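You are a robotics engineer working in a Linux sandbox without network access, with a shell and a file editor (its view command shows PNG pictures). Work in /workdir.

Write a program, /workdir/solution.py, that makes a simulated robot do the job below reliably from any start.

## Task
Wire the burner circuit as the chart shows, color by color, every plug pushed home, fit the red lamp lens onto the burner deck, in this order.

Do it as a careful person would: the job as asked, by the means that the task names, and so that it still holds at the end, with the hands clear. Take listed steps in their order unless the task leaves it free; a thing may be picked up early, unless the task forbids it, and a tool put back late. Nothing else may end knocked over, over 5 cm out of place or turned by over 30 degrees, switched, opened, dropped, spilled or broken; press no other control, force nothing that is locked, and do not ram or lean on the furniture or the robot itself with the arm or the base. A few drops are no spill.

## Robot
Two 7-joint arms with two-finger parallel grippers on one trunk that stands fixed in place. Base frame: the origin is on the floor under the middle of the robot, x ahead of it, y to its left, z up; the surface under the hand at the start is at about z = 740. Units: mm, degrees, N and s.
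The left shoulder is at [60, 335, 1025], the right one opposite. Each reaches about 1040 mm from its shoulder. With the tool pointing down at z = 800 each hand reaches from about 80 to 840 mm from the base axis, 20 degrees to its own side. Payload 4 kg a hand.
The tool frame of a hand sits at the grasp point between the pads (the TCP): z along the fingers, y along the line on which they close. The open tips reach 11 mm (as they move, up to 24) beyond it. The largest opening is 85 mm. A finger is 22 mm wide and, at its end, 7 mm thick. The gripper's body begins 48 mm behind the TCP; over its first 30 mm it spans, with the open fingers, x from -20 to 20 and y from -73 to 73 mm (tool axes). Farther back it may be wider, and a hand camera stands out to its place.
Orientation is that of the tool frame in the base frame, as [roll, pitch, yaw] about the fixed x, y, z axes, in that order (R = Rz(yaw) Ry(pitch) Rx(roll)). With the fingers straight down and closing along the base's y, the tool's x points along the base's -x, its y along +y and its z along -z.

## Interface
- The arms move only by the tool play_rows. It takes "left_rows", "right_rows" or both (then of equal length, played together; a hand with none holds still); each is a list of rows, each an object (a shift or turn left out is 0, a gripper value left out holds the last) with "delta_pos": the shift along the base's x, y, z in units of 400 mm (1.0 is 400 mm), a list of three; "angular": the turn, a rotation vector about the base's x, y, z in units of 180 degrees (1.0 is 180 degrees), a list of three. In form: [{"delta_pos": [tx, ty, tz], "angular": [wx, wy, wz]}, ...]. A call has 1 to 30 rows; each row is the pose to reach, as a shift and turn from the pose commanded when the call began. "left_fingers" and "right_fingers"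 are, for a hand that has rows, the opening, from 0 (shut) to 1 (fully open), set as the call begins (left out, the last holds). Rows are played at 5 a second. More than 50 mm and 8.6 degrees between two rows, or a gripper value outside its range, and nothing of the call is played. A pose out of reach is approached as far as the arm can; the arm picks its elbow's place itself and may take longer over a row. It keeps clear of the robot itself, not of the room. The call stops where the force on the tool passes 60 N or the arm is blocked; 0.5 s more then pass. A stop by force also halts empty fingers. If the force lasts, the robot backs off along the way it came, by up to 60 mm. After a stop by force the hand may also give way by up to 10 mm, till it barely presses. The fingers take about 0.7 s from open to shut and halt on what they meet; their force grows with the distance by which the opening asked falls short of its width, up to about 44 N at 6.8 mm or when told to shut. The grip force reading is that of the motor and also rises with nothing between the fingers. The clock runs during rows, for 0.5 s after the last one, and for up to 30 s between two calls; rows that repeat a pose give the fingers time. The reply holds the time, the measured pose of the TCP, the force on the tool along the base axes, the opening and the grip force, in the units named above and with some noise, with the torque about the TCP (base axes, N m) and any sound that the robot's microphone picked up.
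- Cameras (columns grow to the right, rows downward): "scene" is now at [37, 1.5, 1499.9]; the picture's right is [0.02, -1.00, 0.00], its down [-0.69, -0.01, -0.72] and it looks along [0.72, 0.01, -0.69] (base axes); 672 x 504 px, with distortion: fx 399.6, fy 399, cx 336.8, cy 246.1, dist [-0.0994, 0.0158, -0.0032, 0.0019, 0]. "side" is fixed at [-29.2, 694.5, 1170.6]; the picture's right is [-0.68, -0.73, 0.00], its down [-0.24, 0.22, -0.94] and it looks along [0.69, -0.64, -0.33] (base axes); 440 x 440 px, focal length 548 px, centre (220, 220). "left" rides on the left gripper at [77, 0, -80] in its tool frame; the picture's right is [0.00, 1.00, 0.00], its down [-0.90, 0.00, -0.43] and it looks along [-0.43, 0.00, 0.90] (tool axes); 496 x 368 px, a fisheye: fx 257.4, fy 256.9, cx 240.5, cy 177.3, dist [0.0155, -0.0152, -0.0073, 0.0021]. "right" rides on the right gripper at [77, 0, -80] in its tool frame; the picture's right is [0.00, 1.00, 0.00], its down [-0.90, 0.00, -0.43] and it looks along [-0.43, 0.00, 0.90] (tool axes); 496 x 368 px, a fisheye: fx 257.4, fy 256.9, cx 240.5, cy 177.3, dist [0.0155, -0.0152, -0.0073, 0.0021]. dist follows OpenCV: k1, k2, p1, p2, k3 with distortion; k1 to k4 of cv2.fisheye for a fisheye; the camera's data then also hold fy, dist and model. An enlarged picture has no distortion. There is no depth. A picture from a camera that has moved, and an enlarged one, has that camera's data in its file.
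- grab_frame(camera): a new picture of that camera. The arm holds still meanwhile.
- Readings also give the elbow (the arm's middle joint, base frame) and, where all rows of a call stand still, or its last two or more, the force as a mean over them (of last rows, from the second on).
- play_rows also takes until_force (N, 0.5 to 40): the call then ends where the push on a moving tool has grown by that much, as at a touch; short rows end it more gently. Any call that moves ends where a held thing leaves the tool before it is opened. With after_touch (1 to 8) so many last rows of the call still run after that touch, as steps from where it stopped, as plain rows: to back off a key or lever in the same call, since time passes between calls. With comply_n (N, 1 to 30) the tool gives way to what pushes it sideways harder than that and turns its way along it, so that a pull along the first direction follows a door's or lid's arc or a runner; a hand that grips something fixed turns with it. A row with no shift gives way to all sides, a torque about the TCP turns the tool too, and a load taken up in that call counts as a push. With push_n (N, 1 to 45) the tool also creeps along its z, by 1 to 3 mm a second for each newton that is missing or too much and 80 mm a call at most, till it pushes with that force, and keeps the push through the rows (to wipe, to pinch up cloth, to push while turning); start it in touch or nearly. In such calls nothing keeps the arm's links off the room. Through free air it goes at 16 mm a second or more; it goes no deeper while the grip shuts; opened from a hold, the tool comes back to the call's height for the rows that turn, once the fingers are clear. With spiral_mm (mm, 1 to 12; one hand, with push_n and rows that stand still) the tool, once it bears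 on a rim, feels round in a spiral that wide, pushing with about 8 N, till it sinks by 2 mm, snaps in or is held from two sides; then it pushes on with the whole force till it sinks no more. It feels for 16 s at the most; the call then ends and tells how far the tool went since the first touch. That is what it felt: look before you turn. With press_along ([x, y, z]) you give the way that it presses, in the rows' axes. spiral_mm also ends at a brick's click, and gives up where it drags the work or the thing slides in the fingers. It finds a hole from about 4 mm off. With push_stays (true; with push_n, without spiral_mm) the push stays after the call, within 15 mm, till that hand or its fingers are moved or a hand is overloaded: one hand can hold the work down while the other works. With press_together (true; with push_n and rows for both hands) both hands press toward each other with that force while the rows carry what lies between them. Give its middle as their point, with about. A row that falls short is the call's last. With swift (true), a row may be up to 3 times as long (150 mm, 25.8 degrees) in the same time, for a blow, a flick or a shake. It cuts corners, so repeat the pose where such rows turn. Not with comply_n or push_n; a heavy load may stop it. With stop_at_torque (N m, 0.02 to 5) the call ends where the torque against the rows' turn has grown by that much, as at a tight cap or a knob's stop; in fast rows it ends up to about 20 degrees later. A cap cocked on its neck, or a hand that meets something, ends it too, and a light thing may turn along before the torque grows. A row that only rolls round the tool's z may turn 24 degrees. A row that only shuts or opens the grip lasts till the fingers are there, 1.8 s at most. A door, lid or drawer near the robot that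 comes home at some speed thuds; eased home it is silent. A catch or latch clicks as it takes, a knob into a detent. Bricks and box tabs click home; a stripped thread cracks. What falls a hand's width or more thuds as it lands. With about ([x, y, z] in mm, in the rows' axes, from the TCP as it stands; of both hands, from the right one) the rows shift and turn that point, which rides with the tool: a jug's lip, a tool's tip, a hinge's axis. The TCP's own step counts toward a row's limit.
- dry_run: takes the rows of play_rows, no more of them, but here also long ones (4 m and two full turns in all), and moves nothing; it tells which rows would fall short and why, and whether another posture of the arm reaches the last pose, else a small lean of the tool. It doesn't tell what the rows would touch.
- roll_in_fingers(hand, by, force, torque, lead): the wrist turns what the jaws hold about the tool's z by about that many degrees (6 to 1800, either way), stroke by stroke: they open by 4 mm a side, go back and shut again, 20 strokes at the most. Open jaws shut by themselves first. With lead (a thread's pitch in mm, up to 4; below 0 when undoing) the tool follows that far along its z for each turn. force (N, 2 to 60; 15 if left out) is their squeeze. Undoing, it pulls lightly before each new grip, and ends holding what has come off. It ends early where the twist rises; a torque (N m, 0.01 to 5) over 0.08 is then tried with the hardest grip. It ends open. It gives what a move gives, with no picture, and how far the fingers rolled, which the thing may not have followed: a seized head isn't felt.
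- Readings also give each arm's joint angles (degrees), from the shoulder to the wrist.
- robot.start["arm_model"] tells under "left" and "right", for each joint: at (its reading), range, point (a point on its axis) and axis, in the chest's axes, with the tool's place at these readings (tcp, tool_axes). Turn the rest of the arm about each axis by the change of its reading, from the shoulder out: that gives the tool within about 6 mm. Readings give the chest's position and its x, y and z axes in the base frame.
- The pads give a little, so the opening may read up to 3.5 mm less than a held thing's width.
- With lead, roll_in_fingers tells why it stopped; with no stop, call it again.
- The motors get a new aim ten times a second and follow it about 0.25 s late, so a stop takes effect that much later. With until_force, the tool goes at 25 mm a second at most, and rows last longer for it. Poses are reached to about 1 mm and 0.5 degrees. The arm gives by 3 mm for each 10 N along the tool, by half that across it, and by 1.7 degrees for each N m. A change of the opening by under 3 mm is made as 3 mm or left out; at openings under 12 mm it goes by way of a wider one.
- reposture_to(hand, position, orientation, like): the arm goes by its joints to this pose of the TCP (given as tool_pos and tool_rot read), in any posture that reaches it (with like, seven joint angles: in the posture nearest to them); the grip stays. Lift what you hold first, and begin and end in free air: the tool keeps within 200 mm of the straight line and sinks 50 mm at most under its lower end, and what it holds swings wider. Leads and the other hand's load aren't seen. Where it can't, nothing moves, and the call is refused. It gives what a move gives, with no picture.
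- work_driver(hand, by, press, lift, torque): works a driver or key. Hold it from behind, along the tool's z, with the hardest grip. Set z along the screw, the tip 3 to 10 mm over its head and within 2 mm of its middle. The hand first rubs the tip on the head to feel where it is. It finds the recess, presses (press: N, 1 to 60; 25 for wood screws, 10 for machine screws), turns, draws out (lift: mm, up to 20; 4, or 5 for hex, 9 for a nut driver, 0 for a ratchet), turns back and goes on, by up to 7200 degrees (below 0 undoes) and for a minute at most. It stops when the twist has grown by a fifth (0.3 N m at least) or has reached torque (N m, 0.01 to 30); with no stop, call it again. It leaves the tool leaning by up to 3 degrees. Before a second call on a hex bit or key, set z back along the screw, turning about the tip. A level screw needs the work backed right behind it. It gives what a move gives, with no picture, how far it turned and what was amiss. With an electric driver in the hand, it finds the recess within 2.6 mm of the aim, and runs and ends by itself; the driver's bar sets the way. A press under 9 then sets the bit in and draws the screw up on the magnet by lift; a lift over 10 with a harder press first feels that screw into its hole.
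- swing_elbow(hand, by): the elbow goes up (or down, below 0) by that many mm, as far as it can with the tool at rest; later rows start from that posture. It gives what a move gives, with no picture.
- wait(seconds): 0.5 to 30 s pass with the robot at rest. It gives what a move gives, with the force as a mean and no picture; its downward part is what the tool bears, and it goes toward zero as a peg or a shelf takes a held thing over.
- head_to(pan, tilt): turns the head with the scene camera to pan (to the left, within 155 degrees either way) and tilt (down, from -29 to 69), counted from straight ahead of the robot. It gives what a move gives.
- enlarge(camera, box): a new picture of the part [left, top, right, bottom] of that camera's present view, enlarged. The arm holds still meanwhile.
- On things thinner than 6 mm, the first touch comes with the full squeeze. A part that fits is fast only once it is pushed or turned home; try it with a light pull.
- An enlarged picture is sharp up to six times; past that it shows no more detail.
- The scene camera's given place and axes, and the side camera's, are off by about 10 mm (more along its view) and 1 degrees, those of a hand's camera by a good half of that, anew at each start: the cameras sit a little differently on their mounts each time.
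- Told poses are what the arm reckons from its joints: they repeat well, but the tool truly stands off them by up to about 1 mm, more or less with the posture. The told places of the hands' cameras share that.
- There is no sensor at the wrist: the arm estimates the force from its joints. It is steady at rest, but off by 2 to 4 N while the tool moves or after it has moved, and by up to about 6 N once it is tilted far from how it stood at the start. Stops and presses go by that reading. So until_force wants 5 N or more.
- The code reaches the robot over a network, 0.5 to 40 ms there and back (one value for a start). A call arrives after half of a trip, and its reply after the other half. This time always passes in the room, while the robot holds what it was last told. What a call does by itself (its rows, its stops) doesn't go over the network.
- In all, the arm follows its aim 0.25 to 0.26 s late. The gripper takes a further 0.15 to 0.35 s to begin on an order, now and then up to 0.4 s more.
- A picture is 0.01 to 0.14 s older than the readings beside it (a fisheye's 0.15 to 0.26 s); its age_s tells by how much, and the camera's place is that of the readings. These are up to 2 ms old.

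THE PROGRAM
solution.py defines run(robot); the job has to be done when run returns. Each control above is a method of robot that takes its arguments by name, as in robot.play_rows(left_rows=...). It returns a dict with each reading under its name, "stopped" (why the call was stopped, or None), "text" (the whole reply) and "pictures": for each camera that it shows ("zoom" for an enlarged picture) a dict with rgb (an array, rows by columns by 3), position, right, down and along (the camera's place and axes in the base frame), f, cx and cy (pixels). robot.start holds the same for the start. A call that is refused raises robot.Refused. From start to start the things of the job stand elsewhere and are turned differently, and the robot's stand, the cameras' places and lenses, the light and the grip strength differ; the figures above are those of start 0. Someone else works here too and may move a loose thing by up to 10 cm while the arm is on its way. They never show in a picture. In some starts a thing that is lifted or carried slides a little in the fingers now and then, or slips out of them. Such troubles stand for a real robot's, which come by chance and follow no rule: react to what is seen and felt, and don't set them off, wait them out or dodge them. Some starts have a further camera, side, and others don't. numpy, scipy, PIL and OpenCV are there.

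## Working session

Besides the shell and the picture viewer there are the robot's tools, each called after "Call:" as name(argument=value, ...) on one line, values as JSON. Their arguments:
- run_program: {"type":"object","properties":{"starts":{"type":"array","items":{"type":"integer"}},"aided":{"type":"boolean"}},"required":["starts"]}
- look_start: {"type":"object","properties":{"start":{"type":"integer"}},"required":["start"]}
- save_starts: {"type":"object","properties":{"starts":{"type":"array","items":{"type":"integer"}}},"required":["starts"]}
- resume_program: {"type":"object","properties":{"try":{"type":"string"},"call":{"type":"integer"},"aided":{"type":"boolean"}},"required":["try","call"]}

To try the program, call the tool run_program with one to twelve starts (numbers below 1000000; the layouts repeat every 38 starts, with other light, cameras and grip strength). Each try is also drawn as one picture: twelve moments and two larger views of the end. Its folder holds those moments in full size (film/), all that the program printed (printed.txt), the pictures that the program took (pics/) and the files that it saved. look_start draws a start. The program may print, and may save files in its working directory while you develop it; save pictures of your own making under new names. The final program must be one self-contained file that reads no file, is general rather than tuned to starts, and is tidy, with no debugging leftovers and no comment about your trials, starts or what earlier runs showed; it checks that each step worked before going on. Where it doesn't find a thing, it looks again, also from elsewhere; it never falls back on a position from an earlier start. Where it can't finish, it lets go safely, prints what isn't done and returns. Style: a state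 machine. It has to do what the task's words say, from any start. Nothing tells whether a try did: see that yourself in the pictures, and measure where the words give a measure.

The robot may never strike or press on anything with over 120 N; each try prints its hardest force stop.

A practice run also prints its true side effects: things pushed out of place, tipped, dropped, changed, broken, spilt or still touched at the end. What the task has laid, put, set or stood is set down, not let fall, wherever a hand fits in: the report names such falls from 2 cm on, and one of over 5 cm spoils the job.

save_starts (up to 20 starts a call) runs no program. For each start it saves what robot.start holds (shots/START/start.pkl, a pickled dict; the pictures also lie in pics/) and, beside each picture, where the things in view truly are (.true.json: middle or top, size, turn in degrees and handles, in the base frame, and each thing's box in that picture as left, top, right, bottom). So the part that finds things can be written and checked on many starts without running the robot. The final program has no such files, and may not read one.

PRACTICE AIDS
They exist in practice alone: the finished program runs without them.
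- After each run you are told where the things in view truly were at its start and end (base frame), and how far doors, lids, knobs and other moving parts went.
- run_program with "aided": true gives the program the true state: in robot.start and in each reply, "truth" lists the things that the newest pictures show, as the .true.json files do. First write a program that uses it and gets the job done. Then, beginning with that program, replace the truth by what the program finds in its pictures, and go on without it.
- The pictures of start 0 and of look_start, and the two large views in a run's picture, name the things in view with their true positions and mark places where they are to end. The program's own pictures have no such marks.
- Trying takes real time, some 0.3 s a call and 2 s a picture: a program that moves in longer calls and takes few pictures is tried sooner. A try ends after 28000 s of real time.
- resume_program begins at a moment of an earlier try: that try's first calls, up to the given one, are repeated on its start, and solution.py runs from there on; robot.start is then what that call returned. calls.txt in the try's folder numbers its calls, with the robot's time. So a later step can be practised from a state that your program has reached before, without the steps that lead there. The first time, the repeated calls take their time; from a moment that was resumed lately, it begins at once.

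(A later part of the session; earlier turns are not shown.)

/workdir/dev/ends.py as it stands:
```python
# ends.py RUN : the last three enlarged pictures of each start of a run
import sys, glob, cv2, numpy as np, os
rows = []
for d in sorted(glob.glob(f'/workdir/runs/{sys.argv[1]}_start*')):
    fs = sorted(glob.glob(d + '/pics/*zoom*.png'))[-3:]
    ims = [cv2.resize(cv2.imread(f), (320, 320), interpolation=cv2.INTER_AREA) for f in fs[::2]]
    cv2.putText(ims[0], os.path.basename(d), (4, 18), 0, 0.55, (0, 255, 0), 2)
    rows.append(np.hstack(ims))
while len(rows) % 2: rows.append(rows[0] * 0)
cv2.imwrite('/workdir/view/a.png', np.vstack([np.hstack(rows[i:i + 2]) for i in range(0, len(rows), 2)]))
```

Call:
run_program(starts=[19000,22801,26602,30403,34204,38005,41806,45609,49410,53211,57012,60813])

```text
start 19000: the program ran to its end; ended at 892 s after 654 calls; force stops 0; side effects: none; picture: runs/037_start19000/film.png
truly, at the start (base frame, mm): black wire middle [825.0, 325.0, 743.0]; black bullet plug middle [777.0, 247.0, 745.0], turned 157.0 degrees; black bullet plug middle [819.0, 234.0, 745.0], turned -12.0 degrees; red wire middle [657.0, 303.0, 743.0]; red bullet plug middle [639.0, 214.0, 745.0], turned 179.0 degrees; red bullet plug middle [683.0, 216.0, 745.0], turned 12.0 degrees; orange wire middle [503.0, 259.0, 743.0]; orange bullet plug middle [437.0, 197.0, 745.0], turned -26.0 degrees; orange bullet plug middle [474.0, 173.0, 745.0], turned -30.0 degrees; yellow wire middle [729.0, -335.0, 743.0]; yellow bullet plug middle [690.0, -252.0, 745.0], turned 15.0 degrees; yellow bullet plug middle [733.0, -243.0, 745.0], turned 15.0 degrees; blue wire middle [611.0, -397.0, 743.0]; blue bullet plug middle [578.0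, -312.0, 745.0], turned 171.0 degrees; blue bullet plug middle [622.0, -306.0, 745.0], turned 19.0 degrees; burner deck middle [648.0, -5.0, 764.0], turned -90.0 degrees
truly, at the end (base frame, mm): black wire middle [690.0, 107.0, 797.0]; black bullet plug middle [674.0, 145.0, 787.0], turned -172.0 degrees; black bullet plug middle [648.0, 81.0, 791.0], turned 111.0 degrees; red wire middle [626.0, 132.0, 872.0]; red bullet plug middle [614.0, 81.0, 791.0], turned -179.0 degrees; red bullet plug middle [628.0, 145.0, 787.0], turned -173.0 degrees; orange wire middle [694.0, 82.0, 839.0]; orange bullet plug middle [707.0, 27.0, 787.0], turned -175.0 degrees; orange bullet plug middle [648.0, 53.0, 791.0], turned -139.0 degrees; yellow wire middle [704.0, 8.0, 834.0]; yellow bullet plug middle [648.0, 25.0, 791.0], turned 25.0 degrees; yellow bullet plug middle [669.0, -33.0, 787.0], turned 52.0 degrees; blue wire middle [667.0, 2.0, 819.0]; blue bullet plug middle [635.0, -33.0, 787.0], turned -7.0 degrees; blue bullet plug middle [614.0, 25.0, 791.0], turned 105.0 degrees; burner deck middle [648.0, -5.0, 764.0], turned -90.0 degrees
the hanging yellow plug is not to be seen at rest
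the hanging yellow plug is not to be seen at rest

start 22801: the program ran to its end; ended at 861 s after 603 calls; force stops 0; side effects: none; picture: runs/037_start22801/film.png
truly, at the start (base frame, mm): black wire middle [665.0, 360.0, 743.0]; black bullet plug middle [653.0, 273.0, 745.0], turned -174.0 degrees; black bullet plug middle [682.0, 269.0, 745.0], turned -179.0 degrees; red wire middle [404.0, 305.0, 743.0]; red bullet plug middle [418.0, 215.0, 745.0], turned -161.0 degrees; red bullet plug middle [458.0, 232.0, 745.0], turned 32.0 degrees; orange wire middle [586.0, 381.0, 743.0]; orange bullet plug middle [555.0, 291.0, 745.0], turned -9.0 degrees; orange bullet plug middle [596.0, 296.0, 745.0], turned -10.0 degrees; yellow wire middle [786.0, -257.0, 743.0]; yellow bullet plug middle [730.0, -183.0, 745.0], turned 27.0 degrees; yellow bullet plug middle [771.0, -166.0, 745.0], turned 27.0 degrees; blue wire middle [555.0, -325.0, 743.0]; blue bullet plug middle [579.0, -236.0, 745.0], turned 135.0 degrees; blue bullet plug middle [617.0, -258.0, 745.0], turned -18.0 degrees; burner deck middle [598.0, 45.0, 764.0], turned -90.0 degrees
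truly, at the end (base frame, mm): black wire middle [651.0, 176.0, 824.0]; black bullet plug middle [598.0, 131.0, 791.0], turned 178.0 degrees; black bullet plug middle [624.0, 195.0, 787.0], turned -180.0 degrees; red wire middle [615.0, 139.0, 809.0]; red bullet plug middle [578.0, 195.0, 787.0], turned -166.0 degrees; red bullet plug middle [564.0, 131.0, 791.0], turned 109.0 degrees; orange wire middle [650.0, 130.0, 823.0]; orange bullet plug middle [657.0, 77.0, 787.0], turned -176.0 degrees; orange bullet plug middle [598.0, 103.0, 791.0], turned -141.0 degrees; yellow wire middle [649.0, 54.0, 812.0]; yellow bullet plug middle [619.0, 17.0, 787.0], turned 2.0 degrees; yellow bullet plug middle [598.0, 75.0, 791.0], turned 105.0 degrees; blue wire middle [615.0, 53.0, 851.0]; blue bullet plug middle [564.0, 75.0, 791.0], turned 44.0 degrees; blue bullet plug middle [585.0, 17.0, 787.0], turned 2.0 degrees; burner deck middle [598.0, 45.0, 764.0], turned -90.0 degrees

start 26602: the program ran to its end; ended at 837 s after 593 calls; force stops 0; side effects: none; picture: runs/037_start26602/film.png
truly, at the start (base frame, mm): black wire middle [661.0, 382.0, 743.0]; black bullet plug middle [689.0, 295.0, 745.0], turned 32.0 degrees; black bullet plug middle [726.0, 319.0, 745.0], turned -149.0 degrees; red wire middle [619.0, 412.0, 744.0]; red bullet plug middle [557.0, 344.0, 745.0], turned -30.0 degrees; red bullet plug middle [596.0, 325.0, 746.0], turned -11.0 degrees; orange wire middle [396.0, 269.0, 743.0]; orange bullet plug middle [393.0, 178.0, 745.0], turned 19.0 degrees; orange bullet plug middle [436.0, 187.0, 745.0], turned 15.0 degrees; yellow wire middle [671.0, -334.0, 743.0]; yellow bullet plug middle [645.0, -246.0, 745.0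], turned 6.0 degrees; yellow bullet plug middle [689.0, -244.0, 745.0], turned 6.0 degrees; blue wire middle [437.0, -301.0, 743.0]; blue bullet plug middle [452.0, -210.0, 745.0], turned 140.0 degrees; blue bullet plug middle [493.0, -228.0, 745.0], turned -12.0 degrees; burner deck middle [598.0, 45.0, 764.0], turned -90.0 degrees
truly, at the end (base frame, mm): black wire middle [644.0, 152.0, 802.0]; black bullet plug middle [624.0, 195.0, 787.0], turned -173.0 degrees; black bullet plug middle [598.0, 131.0, 791.0], turned 109.0 degrees; red wire middle [610.0, 160.0, 812.0]; red bullet plug middle [578.0, 195.0, 787.0], turned -161.0 degrees; red bullet plug middle [564.0, 131.0, 791.0], turned 110.0 degrees; orange wire middle [654.0, 121.0, 803.0]; orange bullet plug middle [598.0, 103.0, 791.0], turned -119.0 degrees; orange bullet plug middle [657.0, 77.0, 787.0], turned 111.0 degrees; yellow wire middle [650.0, 54.0, 850.0]; yellow bullet plug middle [598.0, 75.0, 791.0], turned 51.0 degrees; yellow bullet plug middle [619.0, 17.0, 787.0], turned 10.0 degrees; blue wire middle [617.0, 52.0, 820.0]; blue bullet plug middle [585.0, 17.0, 787.0], turned -5.0 degrees; blue bullet plug middle [564.0, 75.0, 791.0], turned 105.0 degrees; burner deck middle [598.0, 45.0, 764.0], turned -90.0 degrees

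start 30403: the program ran to its end; ended at 809 s after 602 calls; force stops 0; side effects: none; picture: runs/037_start30403/film.png
truly, at the start (base frame, mm): black wire middle [694.0, 280.0, 743.0]; black bullet plug middle [639.0, 207.0, 745.0], turned 151.0 degrees; black bullet plug middle [680.0, 189.0, 745.0], turned -18.0 degrees; red wire middle [561.0, 270.0, 744.0]; red bullet plug middle [544.0, 185.0, 746.0], turned 159.0 degrees; red bullet plug middle [583.0, 179.0, 745.0], turned -178.0 degrees; orange wire middle [510.0, 298.0, 744.0]; orange bullet plug middle [462.0, 216.0, 745.0], turned -17.0 degrees; orange bullet plug middle [505.0, 212.0, 745.0], turned -21.0 degrees; yellow wire middle [677.0, -405.0, 743.0]; yellow bullet plug middle [692.0, -315.0, 745.0], turned -19.0 degrees; yellow bullet plug middle [732.0, -332.0, 745.0], turned -19.0 degrees; blue wire middle [585.0, -366.0, 743.0]; blue bullet plug middle [529.0, -294.0, 745.0], turned -173.0 degrees; blue bullet plug middle [570.0, -276.0, 745.0], turned 35.0 degrees; burner deck middle [598.0, -55.0, 764.0], turned -90.0 degrees
truly, at the end (base frame, mm): black wire middle [644.0, 53.0, 804.0]; black bullet plug middle [624.0, 95.0, 787.0], turned -170.0 degrees; black bullet plug middle [598.0, 31.0, 791.0], turned 110.0 degrees; red wire middle [569.0, 84.0, 871.0]; red bullet plug middle [564.0, 32.0, 791.0], turned 178.0 degrees; red bullet plug middle [578.0, 95.0, 787.0], turned -164.0 degrees; orange wire middle [660.0, 11.0, 802.0]; orange bullet plug middle [598.0, 3.0, 791.0], turned -150.0 degrees; orange bullet plug middle [657.0, -23.0, 787.0], turned -41.0 degrees; yellow wire middle [651.0, -45.0, 817.0]; yellow bullet plug middle [619.0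, -83.0, 787.0], turned -4.0 degrees; yellow bullet plug middle [598.0, -25.0, 791.0], turned 108.0 degrees; blue wire middle [617.0, -41.0, 828.0]; blue bullet plug middle [585.0, -83.0, 787.0], turned -6.0 degrees; blue bullet plug middle [564.0, -25.0, 791.0], turned 103.0 degrees; burner deck middle [598.0, -55.0, 764.0], turned -90.0 degrees

start 34204: the program ran to its end; ended at 835 s after 598 calls; force stops 0; side effects: none; picture: runs/037_start34204/film.png
truly, at the start (base frame, mm): black wire middle [740.0, 323.0, 743.0]; black bullet plug middle [723.0, 233.0, 745.0], turned 177.0 degrees; black bullet plug middle [767.0, 235.0, 745.0], turned 8.0 degrees; red wire middle [627.0, 381.0, 744.0]; red bullet plug middle [644.0, 289.0, 746.0], turned 166.0 degrees; red bullet plug middle [681.0, 311.0, 745.0], turned -159.0 degrees; orange wire middle [639.0, 313.0, 743.0]; orange bullet plug middle [620.0, 224.0, 745.0], turned 3.0 degrees; orange bullet plug middle [665.0, 225.0, 745.0], turned 4.0 degrees; yellow wire middle [722.0, -328.0, 743.0]; yellow bullet plug middle [701.0, -238.0, 745.0], turned 3.0 degrees; yellow bullet plug middle [745.0, -239.0, 745.0], turned 4.0 degrees; blue wire middle [638.0, -390.0, 743.0]; blue bullet plug middle [598.0, -308.0, 745.0], turned 176.0 degrees; blue bullet plug middle [641.0, -299.0, 745.0], turned 23.0 degrees; burner deck middle [648.0, -5.0, 764.0], turned -90.0 degrees
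truly, at the end (base frame, mm): black wire middle [695.0, 102.0, 801.0]; black bullet plug middle [674.0, 145.0, 787.0], turned -173.0 degrees; black bullet plug middle [648.0, 81.0, 791.0], turned 112.0 degrees; red wire middle [661.0, 108.0, 815.0]; red bullet plug middle [628.0, 145.0, 787.0], turned -155.0 degrees; red bullet plug middle [614.0, 81.0, 791.0], turned 107.0 degrees; orange wire middle [693.0, 83.0, 838.0]; orange bullet plug middle [707.0, 27.0, 787.0], turned -167.0 degrees; orange bullet plug middle [648.0, 53.0, 791.0], turned -143.0 degrees; yellow wire middle [697.0, 3.0, 809.0]; yellow bullet plug middle [669.0, -33.0, 787.0], turned 3.0 degrees; yellow bullet plug middle [648.0, 25.0, 791.0], turned 106.0 degrees; blue wire middle [667.0, 7.0, 846.0]; blue bullet plug middle [614.0, 25.0, 791.0], turned 44.0 degrees; blue bullet plug middle [635.0, -33.0, 787.0], turned 5.0 degrees; burner deck middle [648.0, -5.0, 764.0], turned -90.0 degrees

start 38005: the program ran to its end; ended at 817 s after 597 calls; force stops 0; side effects: none; picture: runs/037_start38005/film.png
truly, at the start (base frame, mm): black wire middle [807.0, 272.0, 743.0]; black bullet plug middle [787.0, 183.0, 745.0], turned 175.0 degrees; black bullet plug middle [831.0, 184.0, 745.0], turned 6.0 degrees; red wire middle [613.0, 297.0, 743.0]; red bullet plug middle [596.0, 208.0, 745.0], turned 179.0 degrees; red bullet plug middle [640.0, 210.0, 745.0], turned 13.0 degrees; orange wire middle [544.0, 273.0, 743.0]; orange bullet plug middle [486.0, 202.0, 745.0], turned -19.0 degrees; orange bullet plug middle [526.0, 183.0, 745.0], turned -23.0 degrees; yellow wire middle [619.0, -446.0, 743.0]; yellow bullet plug middle [645.0, -357.0, 745.0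], turned 133.0 degrees; yellow bullet plug middle [683.0, -381.0, 746.0], turned 57.0 degrees; blue wire middle [682.0, -375.0, 743.0]; blue bullet plug middle [674.0, -284.0, 745.0], turned 169.0 degrees; blue bullet plug middle [718.0, -291.0, 745.0], turned -2.0 degrees; burner deck middle [598.0, -55.0, 764.0], turned -90.0 degrees
truly, at the end (base frame, mm): black wire middle [643.0, 56.0, 799.0]; black bullet plug middle [624.0, 95.0, 787.0], turned -165.0 degrees; black bullet plug middle [598.0, 31.0, 791.0], turned 107.0 degrees; red wire middle [611.0, 61.0, 816.0]; red bullet plug middle [578.0, 95.0, 787.0], turned -165.0 degrees; red bullet plug middle [564.0, 31.0, 791.0], turned 109.0 degrees; orange wire middle [660.0, 20.0, 802.0]; orange bullet plug middle [598.0, 3.0, 791.0], turned -120.0 degrees; orange bullet plug middle [657.0, -23.0, 787.0], turned 111.0 degrees; yellow wire middle [649.0, -46.0, 852.0]; yellow bullet plug middle [598.0, -25.0, 791.0], turned 56.0 degrees; yellow bullet plug middle [619.0, -83.0, 787.0], turned 0.0 degrees; blue wire middle [617.0, -48.0, 819.0]; blue bullet plug middle [585.0, -83.0, 787.0], turned -1.0 degrees; blue bullet plug middle [564.0, -25.0, 791.0], turned 104.0 degrees; burner deck middle [598.0, -55.0, 764.0], turned -90.0 degrees

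start 41806: the program ran to its end; ended at 872 s after 631 calls; force stops 0; side effects: none; picture: runs/037_start41806/film.png
truly, at the start (base frame, mm): black wire middle [765.0, 312.0, 743.0]; black bullet plug middle [717.0, 234.0, 745.0], turned 157.0 degrees; black bullet plug middle [759.0, 221.0, 745.0], turned -12.0 degrees; red wire middle [659.0, 245.0, 743.0]; red bullet plug middle [588.0, 188.0, 745.0], turned 139.0 degrees; red bullet plug middle [622.0, 161.0, 745.0], turned -28.0 degrees; orange wire middle [510.0, 267.0, 743.0]; orange bullet plug middle [501.0, 177.0, 745.0], turned 15.0 degrees; orange bullet plug middle [545.0, 183.0, 745.0], turned 11.0 degrees; yellow wire middle [758.0, -398.0, 743.0]; yellow bullet plug middle [770.0, -307.0, 745.0], turned -18.0 degrees; yellow bullet plug middle [811.0, -323.0, 745.0], turned -17.0 degrees; blue wire middle [611.0, -389.0, 743.0]; blue bullet plug middle [567.0, -308.0, 745.0], turned 179.0 degrees; blue bullet plug middle [610.0, -297.0, 745.0], turned 26.0 degrees; burner deck middle [648.0, -55.0, 764.0], turned -90.0 degrees
truly, at the end (base frame, mm): black wire middle [695.0, 52.0, 803.0]; black bullet plug middle [674.0, 95.0, 787.0], turned -176.0 degrees; black bullet plug middle [648.0, 31.0, 791.0], turned 110.0 degrees; red wire middle [662.0, 60.0, 815.0]; red bullet plug middle [628.0, 95.0, 787.0], turned -150.0 degrees; red bullet plug middle [614.0, 31.0, 791.0], turned 108.0 degrees; orange wire middle [703.0, 19.0, 807.0]; orange bullet plug middle [648.0, 3.0, 791.0], turned -118.0 degrees; orange bullet plug middle [707.0, -23.0, 787.0], turned 111.0 degrees; yellow wire middle [701.0, -42.0, 824.0]; yellow bullet plug middle [669.0, -83.0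, 787.0], turned 1.0 degrees; yellow bullet plug middle [648.0, -25.0, 791.0], turned 108.0 degrees; blue wire middle [667.0, -40.0, 828.0]; blue bullet plug middle [635.0, -83.0, 787.0], turned -6.0 degrees; blue bullet plug middle [614.0, -25.0, 791.0], turned 105.0 degrees; burner deck middle [648.0, -55.0, 764.0], turned -90.0 degrees
the black plug has moved in the fingers
the red plug has moved in the fingers
the orange plug has moved in the fingers

start 45609: the program ran to its end; ended at 838 s after 597 calls; force stops 0; side effects: none; picture: runs/037_start45609/film.png
truly, at the start (base frame, mm): black wire middle [655.0, 313.0, 743.0]; black bullet plug middle [694.0, 231.0, 745.0], turned -146.0 degrees; black bullet plug middle [728.0, 259.0, 745.0], turned 44.0 degrees; red wire middle [474.0, 185.0, 743.0]; red bullet plug middle [419.0, 111.0, 745.0], turned -176.0 degrees; red bullet plug middle [462.0, 115.0, 745.0], turned 6.0 degrees; orange wire middle [425.0, 296.0, 743.0]; orange bullet plug middle [460.0, 212.0, 745.0], turned 43.0 degrees; orange bullet plug middle [495.0, 238.0, 745.0], turned -144.0 degrees; yellow wire middle [642.0, -404.0, 744.0]; yellow bullet plug middle [667.0, -319.0, 746.0], turned -6.0 degrees; yellow bullet plug middle [708.0, -336.0, 745.0], turned -32.0 degrees; blue wire middle [585.0, -403.0, 744.0]; blue bullet plug middle [569.0, -310.0, 745.0], turned 177.0 degrees; blue bullet plug middle [608.0, -319.0, 745.0], turned 178.0 degrees; burner deck middle [598.0, -55.0, 764.0], turned -90.0 degrees
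truly, at the end (base frame, mm): black wire middle [640.0, 55.0, 798.0]; black bullet plug middle [624.0, 95.0, 787.0], turned -173.0 degrees; black bullet plug middle [598.0, 31.0, 791.0], turned 110.0 degrees; red wire middle [605.0, 46.0, 810.0]; red bullet plug middle [578.0, 95.0, 787.0], turned 148.0 degrees; red bullet plug middle [564.0, 31.0, 791.0], turned 58.0 degrees; orange wire middle [661.0, 22.0, 800.0]; orange bullet plug middle [598.0, 3.0, 791.0], turned -106.0 degrees; orange bullet plug middle [657.0, -23.0, 787.0], turned 111.0 degrees; yellow wire middle [651.0, -45.0, 818.0]; yellow bullet plug middle [619.0, -83.0, 787.0], turned -3.0 degrees; yellow bullet plug middle [598.0, -25.0, 791.0], turned 109.0 degrees; blue wire middle [617.0, -39.0, 827.0]; blue bullet plug middle [585.0, -83.0, 787.0], turned -5.0 degrees; blue bullet plug middle [564.0, -25.0, 791.0], turned 105.0 degrees; burner deck middle [598.0, -55.0, 764.0], turned -90.0 degrees

start 49410: the program ran to its end; ended at 826 s after 596 calls; force stops 0; side effects: none; picture: runs/037_start49410/film.png
truly, at the start (base frame, mm): black wire middle [759.0, 251.0, 743.0]; black bullet plug middle [758.0, 159.0, 745.0], turned -173.0 degrees; black bullet plug middle [800.0, 169.0, 745.0], turned 18.0 degrees; red wire middle [616.0, 318.0, 743.0]; red bullet plug middle [647.0, 233.0, 745.0], turned -150.0 degrees; red bullet plug middle [684.0, 257.0, 745.0], turned 44.0 degrees; orange wire middle [518.0, 394.0, 743.0]; orange bullet plug middle [514.0, 302.0, 745.0], turned 19.0 degrees; orange bullet plug middle [558.0, 311.0, 745.0], turned 15.0 degrees; yellow wire middle [720.0, -349.0, 743.0]; yellow bullet plug middle [693.0, -261.0, 745.0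], turned 7.0 degrees; yellow bullet plug middle [737.0, -259.0, 745.0], turned 7.0 degrees; blue wire middle [504.0, -338.0, 743.0]; blue bullet plug middle [521.0, -248.0, 745.0], turned 139.0 degrees; blue bullet plug middle [561.0, -267.0, 745.0], turned -14.0 degrees; burner deck middle [648.0, -5.0, 764.0], turned -90.0 degrees
truly, at the end (base frame, mm): black wire middle [661.0, 131.0, 872.0]; black bullet plug middle [648.0, 81.0, 791.0], turned 175.0 degrees; black bullet plug middle [674.0, 145.0, 787.0], turned -172.0 degrees; red wire middle [629.0, 130.0, 872.0]; red bullet plug middle [614.0, 81.0, 791.0], turned -179.0 degrees; red bullet plug middle [628.0, 145.0, 787.0], turned 178.0 degrees; orange wire middle [703.0, 69.0, 806.0]; orange bullet plug middle [648.0, 53.0, 791.0], turned -120.0 degrees; orange bullet plug middle [707.0, 27.0, 787.0], turned 111.0 degrees; yellow wire middle [700.0, 5.0, 815.0]; yellow bullet plug middle [669.0, -33.0, 787.0], turned 2.0 degrees; yellow bullet plug middle [648.0, 25.0, 791.0], turned 108.0 degrees; blue wire middle [667.0, 8.0, 828.0]; blue bullet plug middle [635.0, -33.0, 787.0], turned -4.0 degrees; blue bullet plug middle [614.0, 25.0, 791.0], turned 103.0 degrees; burner deck middle [648.0, -5.0, 764.0], turned -90.0 degrees

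start 53211: the program ran to its end; ended at 824 s after 598 calls; force stops 0; side effects: none; picture: runs/037_start53211/film.png
truly, at the start (base frame, mm): black wire middle [693.0, 283.0, 743.0]; black bullet plug middle [659.0, 198.0, 745.0], turned 167.0 degrees; black bullet plug middle [703.0, 192.0, 745.0], turned -2.0 degrees; red wire middle [421.0, 204.0, 743.0]; red bullet plug middle [428.0, 113.0, 745.0], turned -166.0 degrees; red bullet plug middle [470.0, 127.0, 745.0], turned 28.0 degrees; orange wire middle [576.0, 259.0, 743.0]; orange bullet plug middle [561.0, 169.0, 745.0], turned 11.0 degrees; orange bullet plug middle [605.0, 173.0, 745.0], turned 8.0 degrees; yellow wire middle [710.0, -356.0, 743.0]; yellow bullet plug middle [660.0, -280.0, 745.0], turned 23.0 degrees; yellow bullet plug middle [702.0, -265.0, 745.0], turned 20.0 degrees; blue wire middle [577.0, -433.0, 743.0]; blue bullet plug middle [533.0, -352.0, 745.0], turned 179.0 degrees; blue bullet plug middle [576.0, -341.0, 745.0], turned 26.0 degrees; burner deck middle [598.0, -55.0, 764.0], turned -90.0 degrees
truly, at the end (base frame, mm): black wire middle [649.0, 78.0, 817.0]; black bullet plug middle [598.0, 31.0, 791.0], turned 176.0 degrees; black bullet plug middle [624.0, 95.0, 787.0], turned 178.0 degrees; red wire middle [616.0, 40.0, 806.0]; red bullet plug middle [578.0, 95.0, 787.0], turned -165.0 degrees; red bullet plug middle [564.0, 31.0, 791.0], turned 109.0 degrees; orange wire middle [651.0, 29.0, 821.0]; orange bullet plug middle [657.0, -23.0, 787.0], turned 180.0 degrees; orange bullet plug middle [598.0, 3.0, 791.0], turned -135.0 degrees; yellow wire middle [649.0, -45.0, 813.0]; yellow bullet plug middle [619.0, -83.0, 787.0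], turned -4.0 degrees; yellow bullet plug middle [598.0, -25.0, 791.0], turned 108.0 degrees; blue wire middle [617.0, -42.0, 829.0]; blue bullet plug middle [585.0, -83.0, 787.0], turned -6.0 degrees; blue bullet plug middle [564.0, -25.0, 791.0], turned 104.0 degrees; burner deck middle [598.0, -55.0, 764.0], turned -90.0 degrees

start 57012: the program ran to its end; ended at 863 s after 599 calls; force stops 0; side effects: none; picture: runs/037_start57012/film.png
truly, at the start (base frame, mm): black wire middle [672.0, 404.0, 743.0]; black bullet plug middle [668.0, 313.0, 745.0], turned -175.0 degrees; black bullet plug middle [711.0, 321.0, 745.0], turned 16.0 degrees; red wire middle [586.0, 366.0, 743.0]; red bullet plug middle [575.0, 275.0, 745.0], turned -177.0 degrees; red bullet plug middle [618.0, 280.0, 745.0], turned 16.0 degrees; orange wire middle [481.0, 277.0, 743.0]; orange bullet plug middle [423.0, 206.0, 745.0], turned -18.0 degrees; orange bullet plug middle [463.0, 187.0, 745.0], turned -22.0 degrees; yellow wire middle [620.0, -307.0, 743.0]; yellow bullet plug middle [655.0, -222.0, 745.0], turned -33.0 degrees; yellow bullet plug middle [691.0, -248.0, 745.0], turned -32.0 degrees; blue wire middle [510.0, -259.0, 743.0]; blue bullet plug middle [442.0, -198.0, 745.0], turned -162.0 degrees; blue bullet plug middle [478.0, -173.0, 745.0], turned 45.0 degrees; burner deck middle [598.0, 45.0, 764.0], turned -90.0 degrees
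truly, at the end (base frame, mm): black wire middle [645.0, 153.0, 804.0]; black bullet plug middle [624.0, 195.0, 787.0], turned -171.0 degrees; black bullet plug middle [598.0, 131.0, 791.0], turned 109.0 degrees; red wire middle [578.0, 180.0, 872.0]; red bullet plug middle [564.0, 131.0, 791.0], turned 180.0 degrees; red bullet plug middle [578.0, 195.0, 787.0], turned -179.0 degrees; orange wire middle [663.0, 118.0, 803.0]; orange bullet plug middle [598.0, 103.0, 791.0], turned -119.0 degrees; orange bullet plug middle [657.0, 77.0, 787.0], turned 109.0 degrees; yellow wire middle [651.0, 56.0, 821.0]; yellow bullet plug middle [619.0, 17.0, 787.0], turned -1.0 degrees; yellow bullet plug middle [598.0, 75.0, 791.0], turned 107.0 degrees; blue wire middle [617.0, 62.0, 828.0]; blue bullet plug middle [585.0, 17.0, 787.0], turned -7.0 degrees; blue bullet plug middle [564.0, 75.0, 791.0], turned 106.0 degrees; burner deck middle [598.0, 45.0, 764.0], turned -90.0 degrees

start 60813: the program ran to its end; ended at 908 s after 613 calls; force stops 0; side effects: none; picture: runs/037_start60813/film.png
truly, at the start (base frame, mm): black wire middle [743.0, 350.0, 743.0]; black bullet plug middle [687.0, 278.0, 745.0], turned 150.0 degrees; black bullet plug middle [727.0, 260.0, 745.0], turned -19.0 degrees; red wire middle [617.0, 311.0, 743.0]; red bullet plug middle [605.0, 220.0, 745.0], turned -177.0 degrees; red bullet plug middle [649.0, 225.0, 745.0], turned 16.0 degrees; orange wire middle [548.0, 323.0, 743.0]; orange bullet plug middle [517.0, 237.0, 745.0], turned 1.0 degrees; orange bullet plug middle [560.0, 233.0, 745.0], turned -3.0 degrees; yellow wire middle [716.0, -394.0, 743.0]; yellow bullet plug middle [693.0, -305.0,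 745.0], turned 4.0 degrees; yellow bullet plug middle [737.0, -305.0, 745.0], turned 4.0 degrees; blue wire middle [576.0, -370.0, 743.0]; blue bullet plug middle [544.0, -283.0, 745.0], turned 170.0 degrees; blue bullet plug middle [588.0, -279.0, 745.0], turned 17.0 degrees; burner deck middle [648.0, -5.0, 764.0], turned -90.0 degrees
truly, at the end (base frame, mm): black wire middle [694.0, 102.0, 803.0]; black bullet plug middle [674.0, 145.0, 787.0], turned -171.0 degrees; black bullet plug middle [648.0, 81.0, 791.0], turned 110.0 degrees; red wire middle [662.0, 109.0, 816.0]; red bullet plug middle [628.0, 145.0, 787.0], turned -147.0 degrees; red bullet plug middle [614.0, 81.0, 791.0], turned 109.0 degrees; orange wire middle [705.0, 69.0, 808.0]; orange bullet plug middle [648.0, 53.0, 791.0], turned -113.0 degrees; orange bullet plug middle [707.0, 27.0, 787.0], turned 111.0 degrees; yellow wire middle [697.0, 3.0, 810.0]; yellow bullet plug middle [669.0, -33.0, 787.0], turned 6.0 degrees; yellow bullet plug middle [648.0, 25.0, 791.0], turned 106.0 degrees; blue wire middle [667.0, 8.0, 828.0]; blue bullet plug middle [635.0, -33.0, 787.0], turned -6.0 degrees; blue bullet plug middle [614.0, 25.0, 791.0], turned 106.0 degrees; burner deck middle [648.0, -5.0, 764.0], turned -90.0 degrees
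```

```bash
cd /workdir && python dev/ends.py 037 && ls runs | grep 037 && for d in runs/037_start*; do echo $d; cat $d/printed.txt; done
```

```text
037_start19000
037_start22801
037_start26602
037_start30403
037_start34204
037_start38005
037_start41806
037_start45609
037_start49410
037_start53211
037_start57012
037_start60813
runs/037_start19000
the hanging yellow plug is not to be seen at rest
the hanging yellow plug is not to be seen at rest
runs/037_start22801
runs/037_start26602
runs/037_start30403
runs/037_start34204
runs/037_start38005
runs/037_start41806
the black plug has moved in the fingers
the red plug has moved in the fingers
the orange plug has moved in the fingers
runs/037_start45609
runs/037_start49410
runs/037_start53211
runs/037_start57012
runs/037_start60813
```

View /workdir/view/a.png

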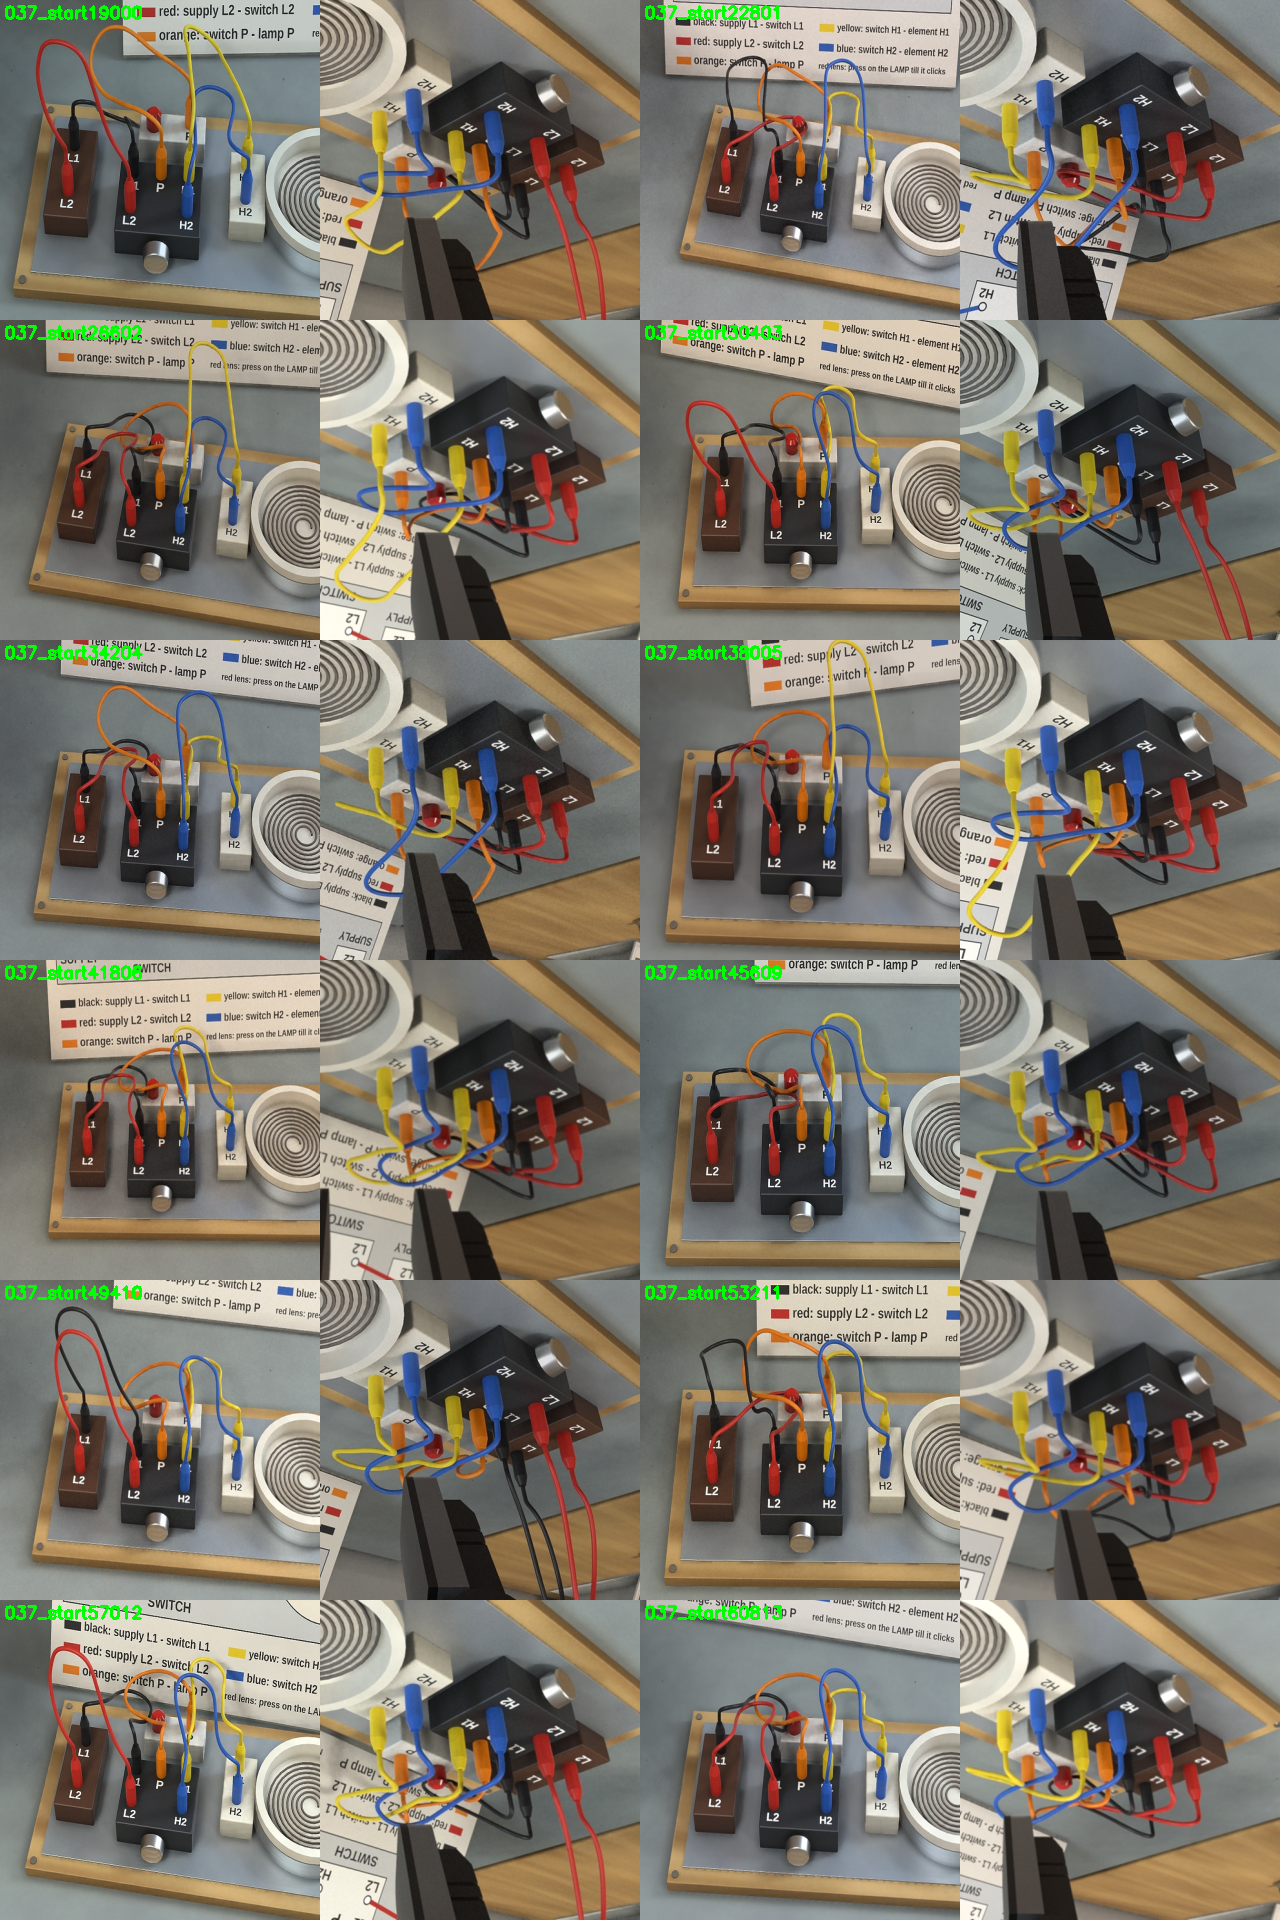

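```bash
cd /workdir && ls runs/037_start41806 && head -5 runs/037_start41806/calls.txt | cut -c1-300 && for d in runs/037_start*; do echo $d $(grep -ci "snap\|click" $d/calls.txt) $(grep -ci "thud" $d/calls.txt); done; cat dev/zs.py; ls runs/037_start41806/pics | wc -l
```

```text
calls.txt
film
film.png
pics
printed.txt
solution.py
1 2.1 s swing_elbow
2 5.2 s play_rows
3 9.0 s reposture_to
4 10.0 s head_to
5 10.0 s grab_frame
runs/037_start19000 0 0
runs/037_start22801 0 0
runs/037_start26602 0 0
runs/037_start30403 0 0
runs/037_start34204 0 0
runs/037_start38005 0 0
runs/037_start41806 0 0
runs/037_start45609 0 0
runs/037_start49410 0 0
runs/037_start53211 0 0
runs/037_start57012 0 0
runs/037_start60813 0 0
# zs.py RUN_startN size cols first count : montage of enlarged pictures
import sys, glob, cv2, numpy as np, os
d, size, cols, a, n = sys.argv[1], *map(int, sys.argv[2:6])
fs = sorted(glob.glob(f'/workdir/runs/{d}/pics/*zoom.png'))[a:a + n]
ims = []
for f in fs:
    im = cv2.imread(f); s = size / max(im.shape[:2]); im = cv2.resize(im, None, fx=s, fy=s, interpolation=cv2.INTER_AREA)
    c = np.zeros((size, size, 3), np.uint8); c[:im.shape[0], :im.shape[1]] = im[:size, :size]
    cv2.putText(c, os.path.basename(f)[:3], (4, 18), 0, 0.55, (0, 255, 0), 2); ims.append(c)
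while len(ims) % cols: ims.append(ims[0] * 0)
cv2.imwrite('/workdir/view/a.png', np.vstack([np.hstack(ims[i:i + cols]) for i in range(0, len(ims), cols)]))
440
```

```bash
cd /workdir && ls runs/037_start41806/pics/*zoom.png | wc -l && python dev/zs.py 037_start41806 210 8 28 56
```

```text
190
```

View /workdir/view/a.png

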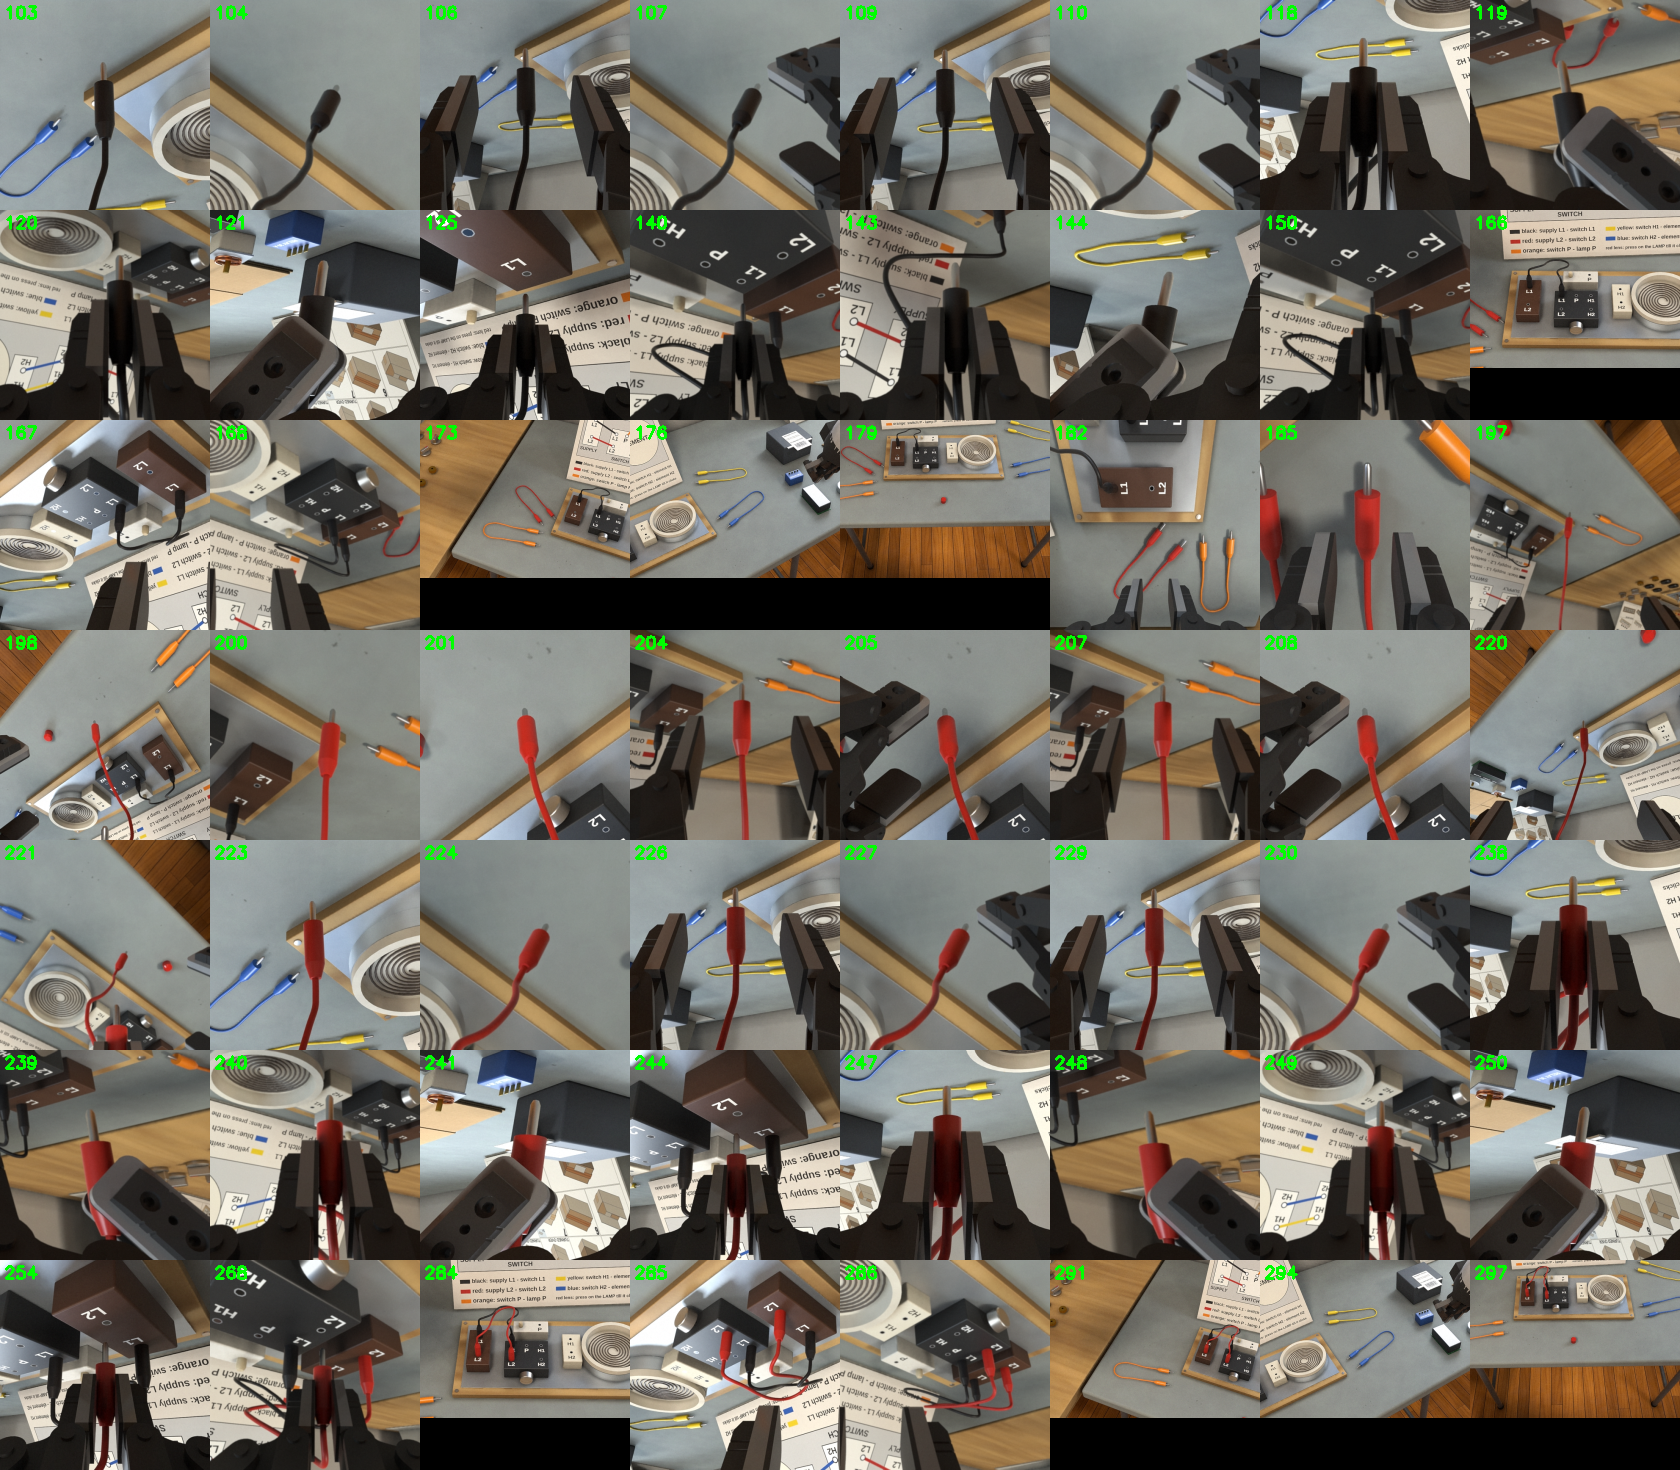

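```bash
cd /workdir && ls runs/037_start19000/pics/*zoom.png | wc -l && python dev/zs.py 037_start19000 240 8 98 48
```

```text
209
```

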